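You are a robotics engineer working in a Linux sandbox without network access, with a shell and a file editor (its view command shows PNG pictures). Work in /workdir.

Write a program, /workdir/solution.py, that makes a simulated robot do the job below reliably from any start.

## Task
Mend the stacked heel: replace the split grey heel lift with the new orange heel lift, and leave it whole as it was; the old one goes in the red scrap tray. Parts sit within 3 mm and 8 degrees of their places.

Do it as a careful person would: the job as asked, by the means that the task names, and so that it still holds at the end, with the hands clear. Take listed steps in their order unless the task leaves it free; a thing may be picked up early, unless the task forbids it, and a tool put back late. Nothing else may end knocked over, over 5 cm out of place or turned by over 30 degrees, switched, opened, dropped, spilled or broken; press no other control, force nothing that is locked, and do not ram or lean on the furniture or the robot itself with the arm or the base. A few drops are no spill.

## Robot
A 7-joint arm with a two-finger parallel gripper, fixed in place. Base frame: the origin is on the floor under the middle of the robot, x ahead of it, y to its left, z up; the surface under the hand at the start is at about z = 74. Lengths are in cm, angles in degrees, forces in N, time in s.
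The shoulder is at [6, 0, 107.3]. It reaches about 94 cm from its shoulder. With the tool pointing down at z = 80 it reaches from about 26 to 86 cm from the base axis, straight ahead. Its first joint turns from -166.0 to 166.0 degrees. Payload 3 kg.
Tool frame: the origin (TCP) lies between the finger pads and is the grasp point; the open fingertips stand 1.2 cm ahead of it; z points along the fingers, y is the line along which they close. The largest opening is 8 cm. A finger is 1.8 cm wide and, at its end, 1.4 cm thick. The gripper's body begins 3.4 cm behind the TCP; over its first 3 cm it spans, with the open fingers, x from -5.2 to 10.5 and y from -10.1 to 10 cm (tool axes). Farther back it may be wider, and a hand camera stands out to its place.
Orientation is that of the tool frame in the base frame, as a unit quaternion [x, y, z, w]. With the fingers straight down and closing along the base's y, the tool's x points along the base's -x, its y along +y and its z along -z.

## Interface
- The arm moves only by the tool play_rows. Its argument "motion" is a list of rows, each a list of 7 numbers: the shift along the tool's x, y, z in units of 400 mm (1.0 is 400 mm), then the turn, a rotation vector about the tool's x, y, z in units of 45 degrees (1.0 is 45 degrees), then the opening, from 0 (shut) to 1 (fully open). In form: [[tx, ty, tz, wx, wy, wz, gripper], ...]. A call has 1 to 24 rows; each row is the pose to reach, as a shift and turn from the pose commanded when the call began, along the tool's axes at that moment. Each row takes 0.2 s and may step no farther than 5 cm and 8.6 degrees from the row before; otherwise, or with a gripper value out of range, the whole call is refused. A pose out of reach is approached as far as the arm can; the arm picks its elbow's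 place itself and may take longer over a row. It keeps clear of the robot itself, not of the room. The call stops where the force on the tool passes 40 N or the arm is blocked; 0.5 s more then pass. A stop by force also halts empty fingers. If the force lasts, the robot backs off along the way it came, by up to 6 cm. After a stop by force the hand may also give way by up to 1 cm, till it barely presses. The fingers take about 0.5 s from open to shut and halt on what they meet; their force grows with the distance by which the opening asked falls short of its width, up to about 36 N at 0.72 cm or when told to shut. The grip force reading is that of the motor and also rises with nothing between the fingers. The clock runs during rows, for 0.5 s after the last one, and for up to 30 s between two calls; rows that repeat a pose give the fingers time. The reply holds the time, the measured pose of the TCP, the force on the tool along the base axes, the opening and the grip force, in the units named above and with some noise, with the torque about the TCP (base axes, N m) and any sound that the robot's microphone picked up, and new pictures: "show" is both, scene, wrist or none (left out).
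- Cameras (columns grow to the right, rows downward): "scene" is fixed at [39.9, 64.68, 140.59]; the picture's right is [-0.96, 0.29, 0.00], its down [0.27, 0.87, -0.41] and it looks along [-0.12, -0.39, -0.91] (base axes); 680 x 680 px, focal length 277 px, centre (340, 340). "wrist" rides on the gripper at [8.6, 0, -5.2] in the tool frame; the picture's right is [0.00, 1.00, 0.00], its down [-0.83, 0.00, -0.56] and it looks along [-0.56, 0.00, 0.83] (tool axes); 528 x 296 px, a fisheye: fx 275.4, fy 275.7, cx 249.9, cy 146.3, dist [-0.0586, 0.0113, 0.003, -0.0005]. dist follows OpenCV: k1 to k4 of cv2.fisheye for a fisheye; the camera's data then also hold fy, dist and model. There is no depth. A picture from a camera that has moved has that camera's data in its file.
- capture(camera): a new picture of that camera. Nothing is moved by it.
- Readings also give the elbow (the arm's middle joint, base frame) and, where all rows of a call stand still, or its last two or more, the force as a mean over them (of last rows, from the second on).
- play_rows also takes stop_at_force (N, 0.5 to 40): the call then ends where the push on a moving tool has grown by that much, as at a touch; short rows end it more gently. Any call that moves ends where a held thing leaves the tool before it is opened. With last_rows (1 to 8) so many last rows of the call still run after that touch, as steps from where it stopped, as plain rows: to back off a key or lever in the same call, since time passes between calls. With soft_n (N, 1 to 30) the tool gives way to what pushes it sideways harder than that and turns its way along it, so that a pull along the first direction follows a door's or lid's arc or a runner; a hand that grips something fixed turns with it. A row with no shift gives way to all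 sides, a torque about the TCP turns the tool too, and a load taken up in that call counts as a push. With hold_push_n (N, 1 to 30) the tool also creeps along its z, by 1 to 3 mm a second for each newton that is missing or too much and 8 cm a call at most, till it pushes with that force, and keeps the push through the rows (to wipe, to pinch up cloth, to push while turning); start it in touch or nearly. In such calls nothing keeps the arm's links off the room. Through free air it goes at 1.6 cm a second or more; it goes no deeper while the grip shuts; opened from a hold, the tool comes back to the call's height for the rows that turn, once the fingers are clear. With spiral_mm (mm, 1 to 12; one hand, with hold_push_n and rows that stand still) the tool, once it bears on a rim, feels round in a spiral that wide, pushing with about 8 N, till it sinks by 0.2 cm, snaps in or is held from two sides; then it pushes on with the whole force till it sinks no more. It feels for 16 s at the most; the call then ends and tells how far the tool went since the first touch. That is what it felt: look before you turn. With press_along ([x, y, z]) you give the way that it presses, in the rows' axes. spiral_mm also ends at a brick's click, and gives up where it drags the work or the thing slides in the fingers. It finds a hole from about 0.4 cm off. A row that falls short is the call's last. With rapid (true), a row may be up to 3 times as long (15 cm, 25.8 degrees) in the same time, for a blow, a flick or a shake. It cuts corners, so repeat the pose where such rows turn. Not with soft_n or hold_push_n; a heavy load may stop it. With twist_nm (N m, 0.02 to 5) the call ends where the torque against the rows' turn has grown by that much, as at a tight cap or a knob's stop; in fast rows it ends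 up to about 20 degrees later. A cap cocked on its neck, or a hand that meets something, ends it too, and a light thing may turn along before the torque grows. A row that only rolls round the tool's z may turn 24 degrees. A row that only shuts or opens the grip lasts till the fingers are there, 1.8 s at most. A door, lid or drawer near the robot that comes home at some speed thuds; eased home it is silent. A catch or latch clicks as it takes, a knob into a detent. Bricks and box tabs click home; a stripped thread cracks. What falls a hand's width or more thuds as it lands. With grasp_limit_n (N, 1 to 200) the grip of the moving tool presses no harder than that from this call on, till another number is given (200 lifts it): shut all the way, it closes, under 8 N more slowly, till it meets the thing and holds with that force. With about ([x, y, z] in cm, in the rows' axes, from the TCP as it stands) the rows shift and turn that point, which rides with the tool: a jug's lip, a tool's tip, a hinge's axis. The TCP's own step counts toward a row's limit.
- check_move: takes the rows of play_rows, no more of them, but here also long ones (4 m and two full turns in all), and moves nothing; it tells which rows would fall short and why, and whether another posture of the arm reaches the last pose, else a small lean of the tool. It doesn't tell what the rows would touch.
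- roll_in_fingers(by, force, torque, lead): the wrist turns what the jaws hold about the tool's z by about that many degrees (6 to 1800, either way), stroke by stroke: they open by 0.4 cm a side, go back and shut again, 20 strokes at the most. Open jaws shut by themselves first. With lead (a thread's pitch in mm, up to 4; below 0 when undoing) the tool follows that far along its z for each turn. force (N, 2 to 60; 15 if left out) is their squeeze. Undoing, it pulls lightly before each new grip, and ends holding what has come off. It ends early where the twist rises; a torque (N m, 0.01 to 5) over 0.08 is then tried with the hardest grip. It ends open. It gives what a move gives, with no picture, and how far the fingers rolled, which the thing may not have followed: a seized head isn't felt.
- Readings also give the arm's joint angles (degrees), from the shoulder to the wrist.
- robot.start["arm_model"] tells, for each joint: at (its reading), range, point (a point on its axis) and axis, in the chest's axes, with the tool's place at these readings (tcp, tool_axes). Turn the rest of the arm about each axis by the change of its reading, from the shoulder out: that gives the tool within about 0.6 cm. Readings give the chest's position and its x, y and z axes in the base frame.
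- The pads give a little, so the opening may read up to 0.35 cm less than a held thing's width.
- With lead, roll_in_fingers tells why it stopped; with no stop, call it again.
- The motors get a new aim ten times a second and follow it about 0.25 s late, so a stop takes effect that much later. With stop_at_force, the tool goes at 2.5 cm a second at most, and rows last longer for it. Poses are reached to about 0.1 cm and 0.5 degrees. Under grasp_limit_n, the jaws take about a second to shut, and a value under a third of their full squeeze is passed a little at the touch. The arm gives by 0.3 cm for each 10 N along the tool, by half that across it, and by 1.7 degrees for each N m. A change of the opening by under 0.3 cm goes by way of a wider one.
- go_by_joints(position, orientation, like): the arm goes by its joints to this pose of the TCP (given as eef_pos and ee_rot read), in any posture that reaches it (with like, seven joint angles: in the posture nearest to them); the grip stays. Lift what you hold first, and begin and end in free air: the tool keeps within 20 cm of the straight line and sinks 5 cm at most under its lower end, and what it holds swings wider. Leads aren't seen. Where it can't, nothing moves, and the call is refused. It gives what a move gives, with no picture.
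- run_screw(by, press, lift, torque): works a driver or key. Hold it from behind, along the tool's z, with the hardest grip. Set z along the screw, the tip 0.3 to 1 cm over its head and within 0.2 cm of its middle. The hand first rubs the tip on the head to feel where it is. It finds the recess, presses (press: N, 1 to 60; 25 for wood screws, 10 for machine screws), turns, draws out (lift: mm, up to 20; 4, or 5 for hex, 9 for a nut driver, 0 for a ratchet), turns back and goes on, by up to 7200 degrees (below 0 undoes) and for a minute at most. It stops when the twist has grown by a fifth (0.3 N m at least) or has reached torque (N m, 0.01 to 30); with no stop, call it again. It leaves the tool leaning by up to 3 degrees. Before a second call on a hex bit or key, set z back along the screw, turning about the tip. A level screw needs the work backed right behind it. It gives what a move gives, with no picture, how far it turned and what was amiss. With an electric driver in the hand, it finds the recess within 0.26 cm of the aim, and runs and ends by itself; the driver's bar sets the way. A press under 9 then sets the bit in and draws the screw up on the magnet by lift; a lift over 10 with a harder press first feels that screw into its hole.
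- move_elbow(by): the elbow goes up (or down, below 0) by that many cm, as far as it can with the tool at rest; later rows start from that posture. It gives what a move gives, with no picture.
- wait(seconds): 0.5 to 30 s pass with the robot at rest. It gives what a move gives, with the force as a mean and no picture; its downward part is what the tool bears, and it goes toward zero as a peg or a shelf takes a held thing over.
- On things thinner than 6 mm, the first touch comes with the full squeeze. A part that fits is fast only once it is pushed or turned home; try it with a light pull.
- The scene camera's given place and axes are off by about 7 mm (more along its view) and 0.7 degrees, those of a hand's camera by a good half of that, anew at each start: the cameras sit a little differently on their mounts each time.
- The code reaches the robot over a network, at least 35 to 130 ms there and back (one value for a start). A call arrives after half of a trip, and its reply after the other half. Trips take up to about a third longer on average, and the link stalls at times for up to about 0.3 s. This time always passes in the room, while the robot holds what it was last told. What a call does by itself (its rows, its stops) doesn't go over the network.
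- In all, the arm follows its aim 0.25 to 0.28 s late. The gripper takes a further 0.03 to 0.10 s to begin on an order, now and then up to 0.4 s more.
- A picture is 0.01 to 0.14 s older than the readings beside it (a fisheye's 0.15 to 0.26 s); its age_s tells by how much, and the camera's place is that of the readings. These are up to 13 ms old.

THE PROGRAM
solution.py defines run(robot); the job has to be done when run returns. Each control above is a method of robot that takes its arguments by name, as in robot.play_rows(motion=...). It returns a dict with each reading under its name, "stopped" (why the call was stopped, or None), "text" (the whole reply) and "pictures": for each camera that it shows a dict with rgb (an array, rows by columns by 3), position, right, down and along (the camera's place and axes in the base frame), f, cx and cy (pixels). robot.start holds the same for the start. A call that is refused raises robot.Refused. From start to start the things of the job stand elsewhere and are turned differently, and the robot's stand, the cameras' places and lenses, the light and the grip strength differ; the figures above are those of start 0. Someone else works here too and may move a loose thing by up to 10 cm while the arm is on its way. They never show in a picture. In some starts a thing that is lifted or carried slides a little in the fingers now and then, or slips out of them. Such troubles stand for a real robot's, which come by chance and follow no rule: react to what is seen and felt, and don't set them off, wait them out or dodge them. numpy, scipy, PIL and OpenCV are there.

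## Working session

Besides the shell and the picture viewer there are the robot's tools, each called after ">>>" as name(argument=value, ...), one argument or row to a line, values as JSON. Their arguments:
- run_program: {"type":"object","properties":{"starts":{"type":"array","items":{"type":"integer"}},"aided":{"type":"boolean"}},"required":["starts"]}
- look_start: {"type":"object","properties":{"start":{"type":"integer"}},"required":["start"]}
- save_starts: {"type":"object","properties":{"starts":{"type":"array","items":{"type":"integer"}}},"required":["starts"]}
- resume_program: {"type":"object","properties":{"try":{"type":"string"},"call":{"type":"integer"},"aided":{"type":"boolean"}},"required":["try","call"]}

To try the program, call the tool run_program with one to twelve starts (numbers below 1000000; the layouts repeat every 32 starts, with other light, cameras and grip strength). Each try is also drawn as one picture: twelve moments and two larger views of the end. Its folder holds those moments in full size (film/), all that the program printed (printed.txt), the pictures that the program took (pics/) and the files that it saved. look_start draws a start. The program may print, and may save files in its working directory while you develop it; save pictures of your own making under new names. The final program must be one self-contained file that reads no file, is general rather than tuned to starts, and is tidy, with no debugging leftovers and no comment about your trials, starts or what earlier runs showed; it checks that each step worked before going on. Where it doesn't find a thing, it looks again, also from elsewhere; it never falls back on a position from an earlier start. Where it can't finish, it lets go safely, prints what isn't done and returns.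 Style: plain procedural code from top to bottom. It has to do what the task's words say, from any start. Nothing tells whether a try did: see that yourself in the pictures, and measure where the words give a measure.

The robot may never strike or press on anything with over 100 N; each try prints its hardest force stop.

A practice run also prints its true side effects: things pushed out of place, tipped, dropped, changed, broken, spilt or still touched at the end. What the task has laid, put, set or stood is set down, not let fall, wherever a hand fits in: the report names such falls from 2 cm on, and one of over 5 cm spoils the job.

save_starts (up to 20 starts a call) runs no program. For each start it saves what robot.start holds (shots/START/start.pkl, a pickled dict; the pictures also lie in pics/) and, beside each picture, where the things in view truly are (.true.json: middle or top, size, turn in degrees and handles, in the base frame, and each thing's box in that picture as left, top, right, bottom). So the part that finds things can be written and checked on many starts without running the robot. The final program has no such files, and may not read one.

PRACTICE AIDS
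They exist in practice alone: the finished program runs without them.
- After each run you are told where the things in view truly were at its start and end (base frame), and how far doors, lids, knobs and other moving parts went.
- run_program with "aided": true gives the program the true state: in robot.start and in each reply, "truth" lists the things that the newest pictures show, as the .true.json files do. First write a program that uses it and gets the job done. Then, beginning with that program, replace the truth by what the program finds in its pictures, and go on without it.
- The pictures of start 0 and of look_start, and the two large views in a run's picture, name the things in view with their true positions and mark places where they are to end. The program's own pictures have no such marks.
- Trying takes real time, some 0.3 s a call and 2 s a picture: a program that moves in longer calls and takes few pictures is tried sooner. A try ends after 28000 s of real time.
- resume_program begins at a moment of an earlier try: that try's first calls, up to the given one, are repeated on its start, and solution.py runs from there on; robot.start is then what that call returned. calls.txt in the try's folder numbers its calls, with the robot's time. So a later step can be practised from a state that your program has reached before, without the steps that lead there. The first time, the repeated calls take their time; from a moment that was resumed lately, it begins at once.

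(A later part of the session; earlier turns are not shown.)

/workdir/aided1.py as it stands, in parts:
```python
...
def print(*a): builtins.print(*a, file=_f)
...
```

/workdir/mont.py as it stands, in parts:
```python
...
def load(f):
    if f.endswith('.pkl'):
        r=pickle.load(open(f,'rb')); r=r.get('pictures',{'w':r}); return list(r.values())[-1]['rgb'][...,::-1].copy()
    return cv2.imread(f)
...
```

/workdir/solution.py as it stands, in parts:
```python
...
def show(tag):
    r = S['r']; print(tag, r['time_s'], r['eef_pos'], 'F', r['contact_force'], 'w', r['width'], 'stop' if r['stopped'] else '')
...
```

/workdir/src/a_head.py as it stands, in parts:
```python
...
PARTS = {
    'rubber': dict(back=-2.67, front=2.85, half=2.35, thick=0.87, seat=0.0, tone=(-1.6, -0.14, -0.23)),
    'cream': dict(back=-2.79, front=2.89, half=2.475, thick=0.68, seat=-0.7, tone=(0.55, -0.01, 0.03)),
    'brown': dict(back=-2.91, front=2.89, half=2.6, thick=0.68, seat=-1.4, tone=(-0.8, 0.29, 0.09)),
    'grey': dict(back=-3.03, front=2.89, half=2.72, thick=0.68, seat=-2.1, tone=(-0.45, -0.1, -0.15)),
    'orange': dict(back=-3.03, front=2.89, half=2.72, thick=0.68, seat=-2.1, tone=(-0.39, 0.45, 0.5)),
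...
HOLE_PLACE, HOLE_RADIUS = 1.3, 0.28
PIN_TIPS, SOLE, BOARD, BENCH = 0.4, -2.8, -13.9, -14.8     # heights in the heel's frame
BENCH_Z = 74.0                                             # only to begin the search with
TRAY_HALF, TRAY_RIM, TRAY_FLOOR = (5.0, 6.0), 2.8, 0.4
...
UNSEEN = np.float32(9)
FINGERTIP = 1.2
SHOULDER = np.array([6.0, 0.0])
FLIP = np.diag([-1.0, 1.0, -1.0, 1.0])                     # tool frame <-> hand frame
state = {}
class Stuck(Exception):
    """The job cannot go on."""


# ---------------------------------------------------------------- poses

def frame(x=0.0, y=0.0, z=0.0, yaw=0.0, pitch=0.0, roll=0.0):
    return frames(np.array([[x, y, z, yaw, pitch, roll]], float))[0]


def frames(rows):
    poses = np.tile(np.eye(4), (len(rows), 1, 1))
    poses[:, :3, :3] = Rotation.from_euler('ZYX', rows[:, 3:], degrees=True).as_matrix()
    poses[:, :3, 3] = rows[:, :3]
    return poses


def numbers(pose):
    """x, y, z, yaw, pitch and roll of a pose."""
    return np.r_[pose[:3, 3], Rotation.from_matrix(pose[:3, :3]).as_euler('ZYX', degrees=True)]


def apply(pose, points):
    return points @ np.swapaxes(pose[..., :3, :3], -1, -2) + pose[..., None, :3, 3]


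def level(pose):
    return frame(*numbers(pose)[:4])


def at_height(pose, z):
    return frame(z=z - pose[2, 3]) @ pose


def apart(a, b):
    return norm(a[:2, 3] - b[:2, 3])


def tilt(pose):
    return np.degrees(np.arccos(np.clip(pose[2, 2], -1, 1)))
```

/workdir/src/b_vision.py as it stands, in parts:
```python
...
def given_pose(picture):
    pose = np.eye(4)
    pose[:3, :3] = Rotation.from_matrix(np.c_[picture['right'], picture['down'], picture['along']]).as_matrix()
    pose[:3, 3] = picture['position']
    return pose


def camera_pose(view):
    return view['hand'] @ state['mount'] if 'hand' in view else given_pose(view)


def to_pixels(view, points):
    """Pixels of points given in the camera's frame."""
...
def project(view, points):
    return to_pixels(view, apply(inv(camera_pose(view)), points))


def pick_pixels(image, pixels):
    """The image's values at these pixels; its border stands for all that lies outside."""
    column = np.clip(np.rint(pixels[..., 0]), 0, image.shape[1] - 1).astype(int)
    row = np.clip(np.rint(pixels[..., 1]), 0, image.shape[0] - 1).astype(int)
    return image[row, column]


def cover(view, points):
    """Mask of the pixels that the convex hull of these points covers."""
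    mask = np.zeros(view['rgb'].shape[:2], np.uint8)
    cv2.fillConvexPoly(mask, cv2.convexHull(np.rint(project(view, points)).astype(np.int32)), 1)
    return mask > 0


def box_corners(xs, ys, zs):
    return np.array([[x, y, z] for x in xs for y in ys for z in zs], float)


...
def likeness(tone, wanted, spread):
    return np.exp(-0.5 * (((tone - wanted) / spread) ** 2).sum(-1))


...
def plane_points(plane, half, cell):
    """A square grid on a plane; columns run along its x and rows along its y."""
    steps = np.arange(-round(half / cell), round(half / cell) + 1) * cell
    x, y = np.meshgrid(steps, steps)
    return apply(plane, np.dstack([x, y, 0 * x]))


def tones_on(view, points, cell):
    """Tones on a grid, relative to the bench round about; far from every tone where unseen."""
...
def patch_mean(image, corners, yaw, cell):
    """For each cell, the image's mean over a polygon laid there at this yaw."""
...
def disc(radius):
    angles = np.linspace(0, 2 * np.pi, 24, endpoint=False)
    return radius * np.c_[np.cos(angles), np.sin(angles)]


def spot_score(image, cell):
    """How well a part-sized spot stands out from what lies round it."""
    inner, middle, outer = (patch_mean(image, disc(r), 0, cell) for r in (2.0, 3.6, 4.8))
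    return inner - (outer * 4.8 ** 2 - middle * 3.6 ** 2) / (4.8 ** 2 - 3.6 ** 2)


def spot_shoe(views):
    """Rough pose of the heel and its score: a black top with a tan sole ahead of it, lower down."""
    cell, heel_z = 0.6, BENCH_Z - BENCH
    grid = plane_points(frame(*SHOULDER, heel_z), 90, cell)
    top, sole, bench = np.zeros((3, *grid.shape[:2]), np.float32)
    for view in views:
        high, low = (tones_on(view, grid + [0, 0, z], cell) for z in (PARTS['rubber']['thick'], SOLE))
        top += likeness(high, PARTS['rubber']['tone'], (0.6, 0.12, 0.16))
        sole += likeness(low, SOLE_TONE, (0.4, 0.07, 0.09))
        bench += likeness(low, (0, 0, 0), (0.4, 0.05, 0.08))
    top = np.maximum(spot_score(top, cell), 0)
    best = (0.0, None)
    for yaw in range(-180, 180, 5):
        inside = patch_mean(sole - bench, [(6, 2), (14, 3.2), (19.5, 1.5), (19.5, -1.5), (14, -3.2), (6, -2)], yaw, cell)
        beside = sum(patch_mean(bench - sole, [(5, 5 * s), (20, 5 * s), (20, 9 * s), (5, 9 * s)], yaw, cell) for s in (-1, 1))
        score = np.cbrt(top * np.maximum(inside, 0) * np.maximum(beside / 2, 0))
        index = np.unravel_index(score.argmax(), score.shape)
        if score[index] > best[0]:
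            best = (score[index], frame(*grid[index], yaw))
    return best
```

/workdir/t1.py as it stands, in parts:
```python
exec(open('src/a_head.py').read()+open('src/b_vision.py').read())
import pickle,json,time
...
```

```bash
cd /workdir; grep -h "heard" -r runs/007_start*/log.txt | sed 's/^ *[0-9.]* //' | sort | uniq -c; grep -h STOP -r runs/00*/log.txt | sed 's/^ *STOP [0-9.]* //' | sed 's/[0-9.]\+/#/g' | sort | uniq -c | cut -c1-300; grep -h "reach" -r runs/00*/printed.txt runs/00*/log.txt | cut -c1-330 | sed 's/[0-9.]\+/#/g' | sort | uniq -c | head; grep -h "put \|press" runs/007_start0/log.txt; python - <<'EOF'
import json
for i in range(32):
    T={x['name']:x for x in json.load(open(f'shots/{i}/pics/000_scene.true.json'))['things']}
    import numpy as np
    r=T['rubber top piece']; a=np.radians(r['yaw']); R=np.array([[np.cos(a),np.sin(a)],[-np.sin(a),np.cos(a)]])
    o=T.get('new orange heel lift'); t=T.get('scrap')
    print(i,(R@(np.array(o['centre'][:2])-r['centre'][:2])).round(1),o['yaw']-r['yaw'],(R@(np.array(t['top'][:2])-r['centre'][:2])).round(1),t['yaw']-r['yaw'],round(np.hypot(t['top'][0]-6,t['top'][1]),1),end=' | ')
EOF
```

```text
      8 ['heard: pop']
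      5 ['heard: snap']
      1 ['heard: thud']
      6 stopped in row #: the force on the tool passed its limit at # N (the readings are from after the stop); the commanded pose is now the measured one
      1 stopped in row #: the held thing left the tool; the commanded pose is now the measured one
      6 # # # every row is in reach
      2 # # # would fall short: row # (row #: the arm is stretched; short by # cm and # degrees; no clear posture reaches the last pose from here)
     14 # -# # every row is in reach
      2 # -# # would fall short: row # (row #: the arm is stretched; short by # cm and # degrees; no clear posture reaches the last pose from here)
put new orange heel lift 127.6 [40.83, 46.6, 87.93] F [-0.2, 1.1, 0.5] w 5.37 stop
put brown heel lift 153.6 [40.99, 46.66, 88.69] F [0.4, 0.0, 0.4] w 5.1 stop
put cream heel lift 179.1 [40.99, 46.76, 89.43] F [0.6, 0.8, 0.4] w 4.85 stop
put rubber top piece 203.5 [41.0, 46.71, 90.07] F [-0.1, -1.1, -0.6] w 4.65 stop
  press 204.6 [41.01, 46.71, 90.06] F [-1.9, -4.7, 1.9] w 4.65 
  press 205.8 [41.0, 46.71, 90.06] F [-0.7, -4.3, 12.1] w 4.65 
  press 207.0 [41.01, 46.71, 90.02] F [-3.5, -8.0, 23.4] w 4.65 
  press 208.2 [41.04, 46.74, 89.97] F [-5.5, -10.7, 38.0] w 4.64 
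0 [  7.8 -17. ] 0.0 [  8.8 -29. ] -90.0 69.1 | 1 [  7.8 -17. ] 0.0 [  8.8 -29. ] -90.0 71.2 | 2 [  7.8 -17. ] 0.0 [  8.8 -29.1] -90.0 71.8 | 3 [  7.8 -16.9] 0.0 [  8.8 -28.9] -90.0 69.1 | 4 [  7.8 -17. ] 0.0 [  8.8 -29.1] -90.0 77.6 | 5 [  7.8 -17. ] 0.0 [  8.8 -29. ] -90.0 75.9 | 6 [  7.9 -17. ] 0.0 [  8.9 -29. ] -90.0 76.2 | 7 [  7.8 -17. ] 0.0 [  8.8 -29. ] -90.0 76.7 | 8 [  7.8 -17. ] 0.0 [  8.8 -29. ] -90.0 76.7 | 9 [  7.8 -17. ] 0.0 [  8.8 -29. ] -90.0 69.1 | 10 [  7.8 -17. ] 0.0 [  8.8 -29. ] -90.0 75.9 | 11 [  7.8 -16.9] 0.0 [  8.8 -28.9] -90.0 69.1 | 12 [  7.8 -17. ] 0.0 [  8.8 -29. ] -90.0 76.7 | 13 [  7.8 -17. ] 0.0 [  8.8 -29. ] -90.0 79.4 | 14 [  7.8 -17. ] 0.0 [  8.8 -29. ] -90.0 79.4 | 15 [  7.9 -17. ] 0.0 [  7.2 -26.3] -94.0 76.5 | 16 [  7.8 -17. ] 0.0 [  8.8 -29. ] -90.0 76.2 | 17 [  7.8 -17. ] 0.0 [  8.8 -29. ] -90.0 76.7 | 18 [  7.8 -17. ] 0.0 [  8.8 -29. ] -90.0 76.7 | 19 [  7.8 -17. ] 0.0 [  8.8 -29. ] -90.0 76.2 | 20 [  7.8 -17. ] 0.0 [  8.8 -29. ] -90.0 76.2 | 21 [  7.8 -17. ] 0.0 [  8.8 -29.1] -90.0 71.8 | 22 [  7.8 -17. ] 0.0 [  8.8 -29. ] -90.0 77.5 | 23 [  7.8 -17. ] 0.0 [  8.8 -29.1] -90.0 66.0 | 24 [  7.8 -17. ] 0.0 [  8.8 -29. ] -90.0 66.2 | 25 [  7.8 -17. ] 0.0 [  9.9 -26.3] 90.0 72.1 | 26 [  7.8 -17. ] 0.0 [  8.8 -29. ] -90.0 76.7 | 27 [  7.8 -17. ] 0.0 [  8.8 -29.1] -90.0 71.8 | 28 [  7.9 -17. ] 0.0 [  8.9 -29. ] -90.0 76.2 | 29 [  7.8 -17. ] 0.0 [  8.8 -29. ] -90.0 79.4 | 30 [  7.8 -16.9] 0.0 [  8.8 -28.9] -90.0 71.0 | 31 [  7.9 -17. ] 0.0 [  8.8 -28.9] -90.0 66.8 | 
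```

```bash
cd /workdir; python - <<'EOF'
s=open('src/b_vision.py').read()
s=s.replace("""    top = np.maximum(spot_score(top, cell), 0)
""","""    top = np.maximum(spot_score(top, cell), 0) * (abs(norm(grid[..., :2] - SHOULDER, axis=2) - 60) < 25)
""")
s=s.replace("""    best = (0.0, None)
    for yaw in range(-180, 180, 5):""","""    best = (None, 0.0)
    for yaw in range(-180, 180, 5):""").replace("""        if score[index] > best[0]:
            best = (score[index], frame(*grid[index], yaw))""","""        if score[index] > best[1]:
            best = (frame(*grid[index], yaw), score[index])""")
open('src/b_vision.py','w').write(s)
EOF
cat > src/c_fit.py <<'EOF'
def spot_tray(view):
    """Pose of the tray's foot, x along its short side, or None."""
    cell = 0.3
    grid = plane_points(at_height(level(view['hand']), height(BOARD + TRAY_RIM)), 45, cell)
    tone = tones_on(view, grid, cell)
    red = (tone[..., 1] > 0.45) & (tone[..., 2] < 0.2)
    votes = np.where(tone[..., 0] == UNSEEN, 0, np.where(red, 1, -1)).astype(np.float32)
    corners = np.array([(-1, -1), (1, -1), (1, 1), (-1, 1)]) * TRAY_HALF
    best = (None, 0.45)
    for yaw in range(0, 180, 3):
        score = patch_mean(votes, corners, yaw, cell)
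        index = np.unravel_index(score.argmax(), score.shape)
        if score[index] > best[1]:
            best = (frame(*grid[index][:2], height(BOARD), numbers(view['hand'])[3] + yaw), score[index])
    return best[0]


# ---------------------------------------------------------------- fitting a part's outline

def outline(name):
    """Points on a part's edges, their outward normals and their kind (0 top, 1 bottom, 2 hole)."""
    part = PARTS[name]
    half, hub, front = part['half'], part['back'] + part['half'], part['front']
    angles = np.linspace(-np.pi / 2, np.pi / 2, 30)[1:-1]
    steps = np.linspace(0, 1, 12)[1:-1]
    arc = np.c_[-np.cos(angles), np.sin(angles)]
    rim = [half * arc + [hub, 0], np.c_[front + 0 * steps, 0.96 * half * (2 * steps - 1)]]
    rim += [np.c_[hub + (front - hub) * steps, side * half * (1 - 0.04 * steps)] for side in (-1, 1)]
    rim = np.vstack(rim)
    outward = np.vstack([arc, np.repeat([[1, 0], [0.03, -1], [0.03, 1]], len(steps), 0)])
    points, normals, heights = [rim, rim], [outward, outward], [part['thick'], 0.0]
    if name != 'rubber':
        ring = disc(1.0)[::3]
        points.append(np.vstack([ring * HOLE_RADIUS + [side * HOLE_PLACE, 0] for side in (-1, 1)]))
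        normals.append(np.vstack([ring, ring]))
        heights.append(part['thick'])
    kinds = np.repeat(range(len(points)), [len(p) for p in points])
    return np.c_[np.vstack(points), np.take(heights, kinds)], np.c_[np.vstack(normals), 0 * kinds], kinds


def outline_pixels(view, name, poses):
    """The outline at each pose: pixels and normals as complex numbers, and which points show."""
    points, normals, kinds = outline(name)
    in_camera = inv(camera_pose(view)) @ poses
    pixels = to_pixels(view, apply(in_camera, points))
    along = (to_pixels(view, apply(in_camera, points + 0.01 * np.cross([0, 0, 1], normals))) - pixels) @ [1, 1j]
    to_eye = inv(in_camera)[..., None, :3, 3] - points
    side_wall = (to_eye * normals).sum(-1) / (to_eye ** 2).sum(-1) * view['f'] * PARTS[name]['thick']
    top_shows = (side_wall < 0.3) | ((side_wall > 4) & (name != 'rubber'))
    shows = np.choose(kinds, [top_shows, side_wall >= 0.3, True]) & pick_pixels(view['free'], pixels)
    return pixels @ [1, 1j], 1j * along / (abs(along) + 1e-12), shows


def nearest_edges(view, pixels, normals, reach):
    """Offset along each normal to the strongest edge within reach, and whether there is one."""
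    offsets = np.arange(-reach - 2, reach + 2.01, 0.25)
    line = pixels[:, None] + normals[:, None] * (offsets + 1j * np.array([-1, 0, 1])[:, None, None])
    profile = np.stack([map_coordinates(channel, [line.imag, line.real], float, order=1, mode='nearest').mean(0)
                        for channel in np.moveaxis(view['rgb'], 2, 0)], -1)
    slope = 4 * norm(gaussian_filter1d(profile, 3, axis=1, order=1), axis=2)
    peak = (slope * (abs(offsets) <= reach)).argmax(1)
    before, here, after = (slope[np.arange(len(peak)), peak + k] for k in (-1, 0, 1))
    fine = np.clip(0.5 * (before - after) / (before - 2 * here + after - 1e-9), -1, 1)
    return offsets[peak] + 0.25 * fine, (here >= before) & (here >= after) & (here > 2)


def match_outline(view, name, pose, reach):
    """The picture's edges near the outline, and the share of the outline that lies right on one."""
    pixels, normals, shows = outline_pixels(view, name, pose)
    offsets, found = nearest_edges(view, pixels, normals, reach)
    used = shows & found
    share = (used & (abs(offsets) < 1.0)).sum() / max(shows.sum(), 40)
    return dict(edge=(pixels + offsets * normals)[used], normal=normals[used], used=used, share=share)


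def misfit(view, name, pose, match):
    pixels = project(view, apply(pose, outline(name)[0][match['used']])) @ [1, 1j]
    return ((pixels - match['edge']) / match['normal']).real


def adjust(misfits, guess, spread, outlier):
    """A robust least-squares step on misfits in pixels; spread is the prior's, round zero."""
    first = misfits(guess)
    slopes = np.stack([(misfits(guess + step) - first) * 1e3 for step in np.diag(spread * 1e-3)], 1)
    change = np.zeros(len(guess))
    for _ in range(10):
        weights = 1 / (1 + ((first + slopes @ change) / outlier) ** 2)
        change = -np.linalg.solve(slopes.T @ (weights[:, None] * slopes) + np.eye(len(guess)),
                                  slopes.T @ (weights * first) + guess / np.maximum(spread, 1e-9))
    return guess + change * spread


def fit_part(view, name, guess, spread, samples=1500):
    """Best pose within spread (x, y, z, yaw, pitch, roll) of guess, and its share of matched edges."""
    spread = np.array(spread, float)
    random = np.random.default_rng(0)
    shifts = random.uniform(-1, 1, (samples, 6)) * spread
    for scale in (0.25, 0.1, 0.04, 0.0):
        pixels, normals, shows = outline_pixels(view, name, guess @ frames(shifts))
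        edges = pick_pixels(view['edges'], np.stack([pixels.real, pixels.imag], -1))
        score = ((edges / normals ** 2).real * shows).sum(1) / np.maximum(shows.sum(1), 50)
        best = shifts[np.argsort(-score)[:20]]
        jitter = random.normal(0, scale, (600, 6)) * np.minimum(spread, [2, 2, 2, 30, 30, 30])
        shifts = np.vstack([best, np.clip(np.repeat(best, 30, 0) + jitter, -spread, spread)])
    shift = best[0]
    for reach in (4, 3, 3, 2, 2):
        match = match_outline(view, name, guess @ frame(*shift), reach)
        shift = adjust(lambda x: misfit(view, name, guess @ frame(*x), match), shift, spread / 2, reach / 4)
    pose = guess @ frame(*shift)
    return pose, match_outline(view, name, pose, 2)['share']


def colour_name(view, name, pose):
    """Which part the colour inside this outline belongs to."""
    pixels = project(view, apply(pose, np.c_[disc(2.0), np.full(24, PARTS[name]['thick'])]))
    tone = np.median(pick_pixels(view['tone'], pixels), 0)
    shade = np.array([0.35, 0, 0])
    return max(PARTS, key=lambda other: likeness(tone + shade, PARTS[other]['tone'], (0.7, 0.12, 0.15)))


def see_part(view, name, guess, spread, samples=1500):
    """The part's pose near guess if both outline and colour are its own, else None."""
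    pose, share = fit_part(view, name, guess, spread, samples)
    return pose if share > 0.55 and colour_name(view, name, pose) == name else None


def spot_part(view, name):
    """Pose of a part that lies anywhere in the picture, on the bench or on the shoe, or None."""
    cell = 0.4
    for foot, half, tries in ((BOARD, 45, 4), (SOLE + 1, 20, 2)):
        grid = plane_points(at_height(level(view['hand']), height(foot + PARTS[name]['thick'])), half, cell)
        alike = likeness(tones_on(view, grid, cell), PARTS[name]['tone'], (0.45, 0.13, 0.18))
        score = spot_score(alike.astype(np.float32), cell)
        for _ in range(tries):
            index = np.unravel_index(score.argmax(), score.shape)
            if score[index] < 0.1:
                break
            pose = see_part(view, name, frame(*grid[index][:2], height(foot)), (1.5, 1.5, 1.2, 180, 5, 5), 6000)
            if pose is not None:
                return pose
            score[norm(grid - grid[index], axis=2) < 3] = 0
    return None


EOF
cat > src/d_move.py <<'EOF'
# ---------------------------------------------------------------- moving

def height(above_heel):
    return state['heel'][2, 3] + above_heel


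def note(reply):
    tool = np.eye(4)
    tool[:3, :3] = Rotation.from_quat(reply['ee_rot']).as_matrix()
    tool[:3, 3] = reply['eef_pos']
    state.update(hand=tool @ FLIP, width=reply['width'], reply=reply)
    for line in reply['text'].splitlines():
        if line.startswith('heard') and ('snap' in line or 'pop' in line):
            state['latched'] = line.rfind('snap') > line.rfind('pop')
    if state['held'] and (reply['width'] < 3.5 or 'left the tool' in (reply['stopped'] or '')):
        name = state['held']
        state['held'] = None
        state['places'][name] = at_height(level(state['hand']), height(BOARD))
        raise Slipped(name)
    return reply


def heading(pose):
    """The hand's yaw from the arm's direction, unwrapped as the wrist can turn."""
    x, y = pose[:2, 3] - SHOULDER
    return (numbers(pose)[3] - np.degrees(np.arctan2(y, x)) + 135) % 360 - 135


def row_to(goal):
    """The row, in the tool's axes and units, that leads from the hand's pose to goal."""
    step = FLIP @ inv(state['hand']) @ goal @ FLIP
    turn = Rotation.from_matrix(step[:3, :3]).as_rotvec(degrees=True)
    if abs(heading(goal) - heading(state['hand']) + turn[2]) > 180:
        turn *= 1 - 360 / norm(turn)
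    return np.r_[step[:3, 3] / 40, turn / 45]


def move(goal, step=None, rest=0, **options):
    """Go straight to goal, step cm a row; True if nothing stopped the hand."""
    step = step or (1.5 if state['held'] else 3.5)
    for _ in range(8):
        row = row_to(goal)
        count = int(max(norm(row[:3]) * 40 / step, norm(row[3:]) * 45 / 7.5)) + 1
        now = min(count, 24 - rest)
        rows = [[*(row * min(k + 1, now) / count).tolist(), state['opening']] for k in range(now + rest)]
        if note(state['robot'].play_rows(motion=rows, **(options if now == count or not rest else {})))['stopped']:
            return False
        if now == count:
            return True
    return False


def settle(goal):
    for _ in range(4):
        if not move(goal) or norm(goal[:3, 3] - state['hand'][:3, 3]) < 0.07:
            break
    return norm(goal[:3, 3] - state['hand'][:3, 3]) < 0.25


def set_fingers(width):
    state['opening'] = float(np.clip(width / 8, 0, 1))
    note(state['robot'].play_rows(motion=[[0.0] * 6 + [state['opening']]] * 2, grasp_limit_n=25))


def lower(z, force=4, step=0.25, **options):
    """Go straight down to z or to a touch; True at a touch."""
    return not move(at_height(state['hand'], z), step, stop_at_force=force, **options)


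def rise():
    """Go straight up until the hand and what it holds would pass over the heel."""
    z = height(2.9 if state['held'] else 4.5)
    if state['hand'][2, 3] < z - 0.3:
        move(at_height(state['hand'], z))


def travel(goal):
    """Go to goal over the top of everything on the bench; True on arrival."""
    if apart(goal, state['hand']) > 2.5 or norm(row_to(goal)[3:]) * 45 > 20:
        rise()
        if state['hand'][2, 3] > goal[2, 3] + 1 and not move(at_height(goal, min(state['hand'][2, 3], max(goal[2, 3], height(4.5))))):
            return False
    return move(goal)


def reachable(goal):
    text = state['robot'].check_move(motion=[[*row_to(goal).tolist(), state['opening']]])['text']
    return -105 < heading(goal) < 195 and 'fall short' not in text


def look():
    """A wrist picture from where the hand stands, once it is at rest."""
    reply = note(state['robot'].play_rows(motion=[[0.0] * 6 + [state['opening']]], show='wrist'))
    view = make_view(reply['pictures']['wrist'], state['hand'], state['width'])
    if state['held']:
        part = apply(state['hand'] @ state['grasp'], outline(state['held'])[0] * [1.15, 1.1, 1])
        view['room'] = view['free'] & ~cover(view, part)
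    return view


def clearance(hand, width, but):
    """Least gap between the hand and what stands on the bench, apart from the part called but."""
    across = np.linspace(-1, 1, 9)
    body = box_corners(np.linspace(-10.5, 5.2, 12), 10.1 * across, [3.4])
    fingers = [box_corners((-0.9, 0, 0.9), side * (width / 2 + np.array([0, 0.7, 1.4 + flare])), [z])
               for side in (-1, 1) for z, flare in ((-FINGERTIP, 0.0), (1.2, 0.5), (3.4, 1.2))]
    points = apply(hand, np.vstack([body, *fingers]))
    heel, tray = state['heel'], state.get('tray')
    boxes = [(heel, (-3.3, -3.0, 3.0, 3.0), 0.9), (heel, (3.0, -3.9, 21.0, 3.9), SOLE),
             (heel, (-2.2, -4.9, 18.0, 4.9), BOARD + 1.1), (heel, (26.0, -30.0, 60.0, 30.0), 15.0)]
    boxes += [(level(pose), (-3, -2.7, 2.9, 2.7), 0.9) for name, pose in state['places'].items() if name != but]
    if tray is not None:
        x, y = TRAY_HALF
        boxes += [(tray, wall, TRAY_RIM) for wall in
                  ((-x, -y, 0.3 - x, y), (x - 0.3, -y, x, y), (-x, -y, x, 0.3 - y), (-x, y - 0.3, x, y))]
    gaps = [body_gap := apply(hand, body)[:, 2].min() - height(BOARD)]
    for pose, (x0, y0, x1, y1), top in boxes:
        x, y, z = apply(inv(pose), points).T
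        gaps.append(np.max([x0 - x, x - x1, y0 - y, y - y1, z - top], 0).min())
    return min(gaps)


EOF
cat > src/e_job.py <<'EOF'
# ---------------------------------------------------------------- finding the heel

def find_heel():
    """Find the shoe in the pictures, looking from other places until the wrist camera confirms it."""
    robot = state['robot']
    views = [make_view(robot.start['pictures']['scene']),
             make_view(robot.start['pictures']['wrist'], state['hand'], state['width'])]
    high = max(state['hand'][2, 3], BENCH_Z + 34)
    first = numbers(state['hand'])[3] - heading(state['hand'])
    for turn in (0, 25, -25, 50, -50, None):
        heel, score = spot_shoe(views)
        if score > 0.5:
            state['heel'] = heel
            move(at_height(heel @ frame(-12), max(height(16), high - 8)))
            closer, score = spot_shoe([look()])
            if score > 0.35 and apart(closer, heel) < 5:
                state['heel'] = closer
                return
        if turn is not None:
            move(frame(*SHOULDER, high, first + turn) @ frame(45))
            views = [make_view(robot.capture(camera='scene')['pictures']['scene']), look()]
    raise Stuck('the shoe was not found')


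def measure_heel():
    """Fit the heel's pose and the wrist camera's mount to pictures of the rubber from all round."""
    heel, spread, sightings = state['heel'], (2.5, 2.5, 1.0, 15, 0, 0), []
    for x, y, z, yaw in ((-4, 0, 15, 0), (3, 0, 10, 0), (0, 6, 7, 0), (0, 0, 5, 50), (0, 0, 5, 0), (0, 0, 5, -50), (0, -6, 7, 0)):
        move(heel @ frame(x, y, z, yaw))
        view = look()
        pose = see_part(view, 'rubber', heel, spread, 4000)
        if pose is not None:
            sightings.append((view, match_outline(view, 'rubber', pose, 2)))
            if len(sightings) == 1:
                heel, spread = at_height(pose, height(0)), (1.6, 1.6, 1.0, 6, 1, 1)
    if len(sightings) < 5:
        raise Stuck('the rubber top piece was not seen well enough')
    mount, shift = state['mount'], np.zeros(10)

    def misfits(x):
        state.update(mount=mount @ frame(*x[:6]), heel=heel @ frame(*x[6:]))
        return np.concatenate([misfit(view, 'rubber', state['heel'], match) for view, match in sightings])

    for reach in (None, None, 3, 2, 2):
        if reach:
            sightings = [(view, match_outline(view, 'rubber', state['heel'], reach)) for view, _ in sightings]
        shift = adjust(misfits, shift, np.array([0.5, 0.5, 0.5, 0.6, 0.6, 0.6, 2, 2, 1, 5]), 0.7 if reach else 3)
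        misfits(shift)
    if np.median([match['share'] for _, match in sightings]) < 0.7:
        raise Stuck('the pictures of the heel do not agree')
    error = feel_top(4, 1.5)
    if error is None:
        raise Stuck('the top of the heel was not felt')
    state['mount'] = frame(z=error) @ state['mount']
    state['heel'] = frame(z=error) @ state['heel']


def feel_top(force, doubt):
    """Press on the rubber with shut fingers; how much higher than expected it is, or None."""
    top = PARTS['rubber']['thick'] + FINGERTIP
    travel(state['heel'] @ frame(z=top + doubt + 1))
    set_fingers(0)
    settle(state['heel'] @ frame(z=top + doubt))
    touched = lower(height(top - doubt), force, 0.15)
    error = state['hand'][2, 3] - height(top)
    move(at_height(state['hand'], height(5)))
    set_fingers(8)
    return error if touched else None


# ---------------------------------------------------------------- finding a part

def seat(name):
    return state['heel'] @ frame(z=PARTS[name]['seat'])


def on_pins(pose):
    return apart(pose, state['heel']) < 0.6 and pose[2, 3] > height(SOLE)


def plan_grasp(name):
    """The hand's pose in the part's frame: in reach, clear of other things, as plain as can be."""
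    pose = state['places'][name]
    if on_pins(pose):
        return frame(0.55, 0, FINGERTIP + 0.1)
    options = []
    for turn, cost in ((0, 0.0), (180, 0.3), (90, 0.5), (-90, 0.5)):
        for lean in (0, -12, 15, 30):
            z = FINGERTIP * np.cos(np.radians(lean)) + 0.9 * abs(np.sin(np.radians(lean))) + 0.1
            grasp = frame(0.55 if turn == 0 else 0.0, 0, z, turn, lean)
            gap = clearance(pose @ grasp, grasp_width(name, grasp) + 1.4, name)
            options.append((cost + abs(lean) / 40 + 3 * max(0.5 - gap, 0), grasp))
    for _, grasp in sorted(options, key=lambda option: option[0]):
        if reachable(pose @ grasp):
            return grasp
    raise Stuck(f'the {name} part lies out of reach')


def grasp_width(name, grasp):
    part = PARTS[name]
    return 2 * part['half'] if abs(grasp[1, 1]) > 0.7 else part['front'] - part['back']


def search(name):
    """Look over the bench from one place after another, beginning where the part was last."""
    heel = state['heel']
    stands = [heel @ frame(x, y) for x, y in ((0, -20), (-15, -15), (-15, 15), (0, 20), (-4, 0), (-28, 0),
                                              (-28, -28), (-28, 28), (8, -12), (8, 12), (-10, -38), (-10, 38))]
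    if name in state['places']:
        last = frame(*state['places'][name][:3, 3], numbers(heel)[3]) @ frame(-6)
        stands = [last] + sorted(stands, key=lambda stand: apart(stand, last))
    for stand in stands:
        stand = at_height(stand, height(9))
        if reachable(stand) and travel(stand):
            view = look()
            if 'tray' not in state:
                state['tray'] = spot_tray(view)
            pose = spot_part(view, name)
            if pose is not None:
                state['places'][name] = pose
                return
    raise Stuck(f'the {name} part was not found')


def sight(name):
    """Bring the open hand over a part and find its pose from there; returns the grasp to use."""
    for _ in range(8):
        if name not in state['places']:
            search(name)
        guess, grasp = state['places'][name], plan_grasp(name)
        travel(frame(z=4.5) @ guess @ grasp)
        view = look()
        pose = see_part(view, name, guess, (0.5, 0.5, 0.6, 4, 3, 3) if on_pins(guess) else (1.2, 1.2, 1.0, 15, 6, 6))
        if pose is None:
            pose = spot_part(view, name)
        if pose is None:
            search(name)
            continue
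        if tilt(pose) < 4:
            pose = fit_part(view, name, level(pose), (0.2, 0.2, 0.6, 3, 0, 0), 200)[0]
        state['places'][name] = pose
        if apart(pose, guess) < 1.0 and abs(numbers(inv(guess) @ pose)[3]) < 12:
            return grasp
    raise Stuck(f'the {name} part was not seen well enough')


# ---------------------------------------------------------------- picking and placing

def is_seated(name):
    x, y, z, yaw, pitch, roll = numbers(inv(seat(name)) @ state['places'][name])
    return np.hypot(x, y) < 0.3 and abs(z) < 0.3 and max(abs(yaw), abs(pitch), abs(roll)) < 5


def pick(name, grasp):
    """Take a part from where it was just seen; True once it is in the fingers and lifted."""
    stacked = is_seated(name)
    pose = seat(name) if stacked else state['places'][name]
    goal, width = pose @ grasp, grasp_width(name, grasp)
    set_fingers(width + 1.4)
    settle(frame(z=1.4) @ goal)
    if stacked:
        good = not lower(goal[2, 3]) and settle(goal)
    else:
        if lower(goal[2, 3] - 0.25):
            move(frame(z=0.08) @ state['hand'])
        good = state['hand'][2, 3] < goal[2, 3] + 0.35
    if good:
        set_fingers(0)
        good = -0.35 < state['width'] - width < 0.12
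    if not good:
        set_fingers(max(width, state['width']) + 1.4)
        move(frame(z=4) @ state['hand'], 1.0)
        return False
    state.update(held=name, grasp=frame(y=0) @ inv(state['hand']) @ pose)
    move(frame(z=max(height(PIN_TIPS + 0.5) - pose[2, 3], 1) if on_pins(pose) else 1.5) @ state['hand'], 0.5)
    del state['places'][name]
    return True


def look_in_hand():
    """Measure how the held part sits in the fingers; True if it was seen there."""
    name = state['held']
    view = look()
    pose = see_part(view, name, state['hand'] @ state['grasp'], (1.0, 0.3, 0.35, 3, 7, 2), 2500)
    if pose is not None:
        state['grasp'] = inv(state['hand']) @ pose
    return view, pose is not None


def let_go(gap=1.0):
    name = state['held']
    state['places'][name] = state['hand'] @ state['grasp']
    state['held'] = None
    set_fingers(state['width'] + gap)
    move(frame(z=3.5) @ state['hand'], 1.0)


def foot_z():
    return (state['hand'] @ state['grasp'])[2, 3]


def set_down(goal, gap=1.0):
    """Lower the held part to a touch at goal and let go; False if it meets something higher up."""
    hand = goal @ inv(state['grasp'])
    if not travel(frame(z=4.5) @ hand) or not move(frame(z=3.2) @ hand):
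        return False
    if not lower(hand[2, 3] - 1.3, step=0.3) or foot_z() > goal[2, 3] + 0.5:
        return False
    let_go(gap)
    return True


def clutter(view, spot):
    """Share of the bench round a spot that does not look bare."""
    cell = 0.5
    tone = tones_on(view, plane_points(spot, 20, cell), cell)[40 - 12:40 + 13, 40 - 9:40 + 10]
    return (abs(tone) > (0.4, 0.1, 0.15)).any(2).mean()


def park():
    """Lay the held part on a bare spot of the bench in front of the shoe."""
    name, heel = state['held'], state['heel']
    turn = numbers(inv(state['grasp']))[3]
    spots = [heel @ frame(x, y, BENCH) for x in (-13, -21) for y in (-10, 10, 0, -20, 20)]
    for spot in spots:
        over = heading(spot @ frame(yaw=turn))
        spot = spot @ frame(yaw=np.clip(over, -90, 150) - over)
        hand = spot @ inv(state['grasp'])
        if any(apart(spot, pose) < 8.5 for pose in state['places'].values()):
            continue
        if clearance(hand, 8, name) < 0.8 or not reachable(hand):
            continue
        travel(at_height(hand, height(2.9)))
        view, _ = look_in_hand()
        if clutter(view, spot) < 0.08 and set_down(spot):
            return
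    raise Stuck('no bare spot was found on the bench')


def find_tray():
    """Look for the tray where it was last and then from other places."""
    stands = [state['heel'] @ frame(x, y) for x, y in ((0, -22), (-12, -15), (-12, 15), (0, 22), (-10, -38), (-25, 0))]
    for stand in stands:
        stand = at_height(stand, height(7))
        if reachable(stand) and travel(stand):
            state['tray'] = spot_tray(look())
            if state['tray'] is not None:
                return
    raise Stuck('the scrap tray was not found')


def scrap():
    """Lay the held part in the middle of the tray, the fingers opening along its long side."""
    for _ in range(8):
        if state.get('tray') is None:
            find_tray()
        tray = state['tray']
        hands = [tray @ frame(0, 0, TRAY_FLOOR, yaw) @ frame(yaw=numbers(state['grasp'])[3]) @ inv(state['grasp']) for yaw in (0, 180)]
        hands.sort(key=lambda hand: abs(heading(hand) - heading(state['hand'])) - 500 * min(clearance(hand, 6, 'grey'), 0.3))
        hand = next((hand for hand in hands if reachable(hand)), None)
        if hand is None:
            raise Stuck('the scrap tray stands out of reach')
        arrived = apart(hand, state['hand']) < 1.5 and abs(heading(hand) - heading(state['hand'])) < 12
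        if arrived and set_down(hand @ state['grasp'], 0.6):
            return
        travel(at_height(hand, height(2.9)))
        state['tray'] = spot_tray(look_in_hand()[0])
    raise Stuck('the grey lift could not be laid in the tray')


def in_tray(name):
    x, y, z = (inv(state['tray']) @ state['places'][name])[:3, 3]
    return abs(x) < TRAY_HALF[0] - 2 and abs(y) < TRAY_HALF[1] - 2 and z < 1.4


def thread():
    """Slide the held part down the pins to its seat and let go; park it if it will not go."""
    name = state['held']
    above = state['heel'] @ frame(z=PIN_TIPS + 0.5)
    for nudge in ((0, 0), (0, 0), (0.2, 0), (-0.2, 0), (0, 0.2), (0, -0.2)):
        travel(frame(z=0.7) @ above @ inv(state['grasp']))
        if not look_in_hand()[1] and not look_in_hand()[1]:
            break
        settle(above @ frame(*nudge) @ inv(state['grasp']))
        goal_z = state['hand'][2, 3] + seat(name)[2, 3] - foot_z()
        for force in (6, 10):
            lower(goal_z - 0.3, force, soft_n=2)
            if state['hand'][2, 3] < goal_z + 0.22 and (name != 'rubber' or state['latched'] or force == 10):
                return let_go()
            if foot_z() > height(PIN_TIPS - 0.2):
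                break
        move(at_height(state['hand'], state['hand'][2, 3] + above[2, 3] - foot_z()), 0.5)
    park()


def bring(name, place, is_there):
    """Pick a part and place it, over again until it is seen where it belongs."""
    for _ in range(6):
        try:
            grasp = sight(name)
            if is_there(name):
                return
            if pick(name, grasp):
                plain = grasp[0, 0] > 0.9
                (place if plain or place is not thread else park)()
        except Slipped:
            set_fingers(8)
    raise Stuck(f'the {name} part could not be placed')


def is_aside(name):
    pose = state['places'][name]
    return pose[2, 3] < height(SOLE - 5)


def stand_clear():
    """Set down whatever is held, open the fingers and lift the hand away."""
    if state['held']:
        try:
            park()
        except (Stuck, Slipped):
            pass
    if state['held']:
        lower(height(BENCH), step=0.5)
        let_go()
    set_fingers(min(state['width'] + 1, 8))
    if 'heel' in state:
        move(at_height(state['hand'], max(state['hand'][2, 3], height(14))))


def run(robot):
    state.clear()
    state.update(robot=robot, held=None, opening=1.0, latched=True, places={})
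    note(robot.start)
    state['mount'] = inv(state['hand']) @ given_pose(robot.start['pictures']['wrist'])
    steps = ['find the heel', 'take off the rubber, cream and brown parts', 'scrap the grey lift',
             'stack the orange, brown, cream and rubber parts', 'press the rubber home']
    try:
        find_heel()
        measure_heel()
        steps.pop(0)
        for name in ('rubber', 'cream', 'brown'):
            state['places'][name] = seat(name)
            bring(name, park, is_aside)
        steps.pop(0)
        state['places']['grey'] = seat('grey')
        find_tray()
        bring('grey', scrap, in_tray)
        steps.pop(0)
        for name in ('orange', 'brown', 'cream', 'rubber'):
            bring(name, thread, is_seated)
        steps.pop(0)
        error = feel_top(12, 0.8)
        if error is None or abs(error) > 0.2 or not state['latched']:
            raise Stuck('the rubber top piece is not home')
        print('The heel is mended and the split lift is in the scrap tray.')
    except (Stuck, robot.Refused) as reason:
        print(f'Stopped: {reason}. Not done: {"; ".join(steps)}.')
    stand_clear()
EOF
cat > src/z_dev.py <<'EOF'


# ================= development logging (not part of the final program)
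import pickle as _pk, time as _tm, traceback as _tb
np.set_printoptions(suppress=True, precision=2, linewidth=200)
_f = open('log.txt', 'w', buffering=1)
_T, _D = {}, dict(depth=0, n=0, t=0, last={})
_N = dict(rubber='rubber top piece', cream='cream heel lift', brown='brown heel lift', grey='split grey heel lift', orange='new orange heel lift')
def _log(*a): print('%6.1f' % _D['t'], '  ' * _D['depth'], *a, file=_f)
def _true(name):
    t = _T.get(_N[name])
    if t is None: return None
    p = PARTS[name]
    return frame(*t['centre'], t['yaw']) @ frame(-(p['front'] + p['back']) / 2, 0, -(.45 if name == 'rubber' else .33))
def _rel(p): return numbers(inv(state['heel']) @ p) if 'heel' in state else numbers(p)
def _fmt(x):
    if isinstance(x, np.ndarray) and x.shape == (4, 4): return str(_rel(x))
    if isinstance(x, dict): return 'v%s' % x.get('id')
    if isinstance(x, (tuple, list)): return '(' + ' '.join(_fmt(y) for y in x) + ')'
    if isinstance(x, (float, np.floating)): return '%.2f' % x
    return getattr(x, '__name__', str(x))
def _wrap(n, enter=True):
    f = globals()[n]
    def g(*a, **k):
        if enter: _log(n, *map(_fmt, a))
        _D['depth'] += 1
        try: r = f(*a, **k)
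        finally: _D['depth'] -= 1
        if not enter: _log(n, *map(_fmt, a), '->', _fmt(r))
        elif r is not None: _log(n, '->', _fmt(r))
        return r
    g.__name__ = n; globals()[n] = g
for _n in 'find_heel measure_heel feel_top search sight pick park scrap thread bring find_tray stand_clear set_down'.split(): _wrap(_n)
for _n in 'spot_shoe spot_tray clutter is_seated in_tray'.split(): _wrap(_n, False)
_fit = fit_part
def fit_part(view, name, guess, spread, samples=1500):
    p, s = _fit(view, name, guess, spread, samples); t = _true(name)
    tone = np.median(pick_pixels(view['tone'], project(view, apply(p, np.c_[disc(2.0), np.full(24, PARTS[name]['thick'])]))), 0)
    _log('fit', _fmt(view), name, _fmt(p) if not state['held'] else 'H' + str(numbers(inv(view['hand']) @ p)), '%.2f' % s, colour_name(view, name, p), tone, '' if t is None else 'err %s %s' % (numbers(inv(t) @ p)[:4], _T[_N[name]]['tilt']))
    _pk.dump(dict(view=view.get('id'), name=name, guess=guess, spread=spread, samples=samples, pose=p, share=s, mount=state['mount'], heel=state['heel'], held=state['held'], true=t), open('fits.pkl', 'ab'))
    return p, s
_mv = make_view
def make_view(picture, hand=None, width=None):
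    v = _mv(picture, hand, width); v['id'] = _D['n']; _D['n'] += 1
    _pk.dump(dict(picture=picture, hand=hand, width=width, mount=state.get('mount'), heel=state.get('heel'), held=state.get('held'), grasp=state.get('grasp')), open('v%03d.pkl' % v['id'], 'wb'))
    return v
_lower = lower
def lower(z, *a, **k):
    r = _lower(z, *a, **k); _log('lower touch' if r else 'lower free', 'left %.2f' % (state['hand'][2, 3] - z), _rel(state['hand']), state['reply']['contact_force']); return r
_sf = set_fingers
def set_fingers(w):
    _sf(w)
    if w == 0: _log('shut', state['width'], _rel(state['hand']), state['reply']['contact_force'])
_note = note
def note(r):
    _D['t'] = r['time_s']
    for t in r.get('truth', []):
        _T[t['name']] = t; c = np.array(t.get('centre', t.get('top'))); n = t['name']
        if n != _N.get(state['held']) and n in _D['last'] and norm(c - _D['last'][n]) > .35: _log('MOVED', n, _D['last'][n], c, t['yaw'], t.get('tilt'))
        _D['last'][n] = c
    h = [l for l in r['text'].splitlines() if 'heard' in l]
    if h: _log(*h)
    if r['stopped'] and 'as much as was asked' not in r['stopped']: _log('STOP', r['stopped'][:110], r['eef_pos'], r['width'])
    return _note(r)
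_run = run
def run(robot):
    t0 = _tm.time()
    try: _run(robot)
    except Exception: _log(_tb.format_exc()); raise
    finally: _log('END real %.0f s' % (_tm.time() - t0), 'heel', numbers(state['heel']) if 'heel' in state else None, 'mount', numbers(state['mount']))
EOF
python - <<'EOF'
s=open('/workdir/src/a_head.py').read()
s=s.replace('''    """The job cannot go on."""
''','''    """The job cannot go on."""


class Slipped(Exception):
    """The held part has left the fingers."""
''')
open('/workdir/src/a_head.py','w').write(s)
EOF
cat > build.sh <<'EOF'
cd /workdir
cat src/[a-e]_*.py > main.py
if [ "$1" = final ]; then cp main.py solution.py; else cat main.py src/z_dev.py > solution.py; fi
python -c "import ast;ast.parse(open('solution.py').read())" && wc -l main.py
EOF
sh build.sh
```

```text
843 main.py
```

>>> run_program(
  starts=[0],
  aided=true,
)

```text
start 0: the program ran to its end; ended at 341 s after 246 calls; force stops 0; side effects: none; picture: runs/009_start0/film.png
truly, at the start (base frame, cm): beige heel lift middle [40.4, 46.1, 86.3], turned 45.0 degrees; new orange heel lift middle [58.1, 39.8, 76.0], turned 45.0 degrees; brown heel lift middle [40.5, 46.2, 87.7], turned 45.0 degrees; cream heel lift middle [40.5, 46.2, 88.4], turned 45.0 degrees; rubber top piece middle [40.6, 46.3, 89.3], turned 45.0 degrees; split grey heel lift middle [40.4, 46.1, 87.0], turned 45.0 degrees; scrap top [67.3, 32.0, 75.3], turned -45.0 degrees; heeling stand middle [46.8, 52.5, 82.1], turned 45.0 degrees; heel board middle [46.8, 52.5, 74.8], turned -45.0 degrees
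truly, at the end (base frame, cm): beige heel lift middle [40.5, 46.1, 86.3], turned 45.0 degrees; new orange heel lift middle [40.5, 46.2, 87.0], turned 45.0 degrees; brown heel lift middle [40.6, 46.2, 87.7], turned 45.0 degrees; cream heel lift middle [40.6, 46.3, 88.4], turned 45.0 degrees; rubber top piece middle [40.6, 46.3, 89.3], turned 45.0 degrees; split grey heel lift middle [67.0, 32.2, 75.6], turned -44.0 degrees; scrap top [67.3, 32.0, 75.3], turned -45.0 degrees; heeling stand middle [46.8, 52.5, 82.1], turned 45.0 degrees; heel board middle [46.8, 52.5, 74.8], turned -45.0 degrees; heel leaflet middle [67.4, 69.8, 87.3], turned -44.0 degrees; red scrap tray middle [67.3, 32.0, 76.3], turned -45.0 degrees
The heel is mended and the split lift is in the scrap tray.
```

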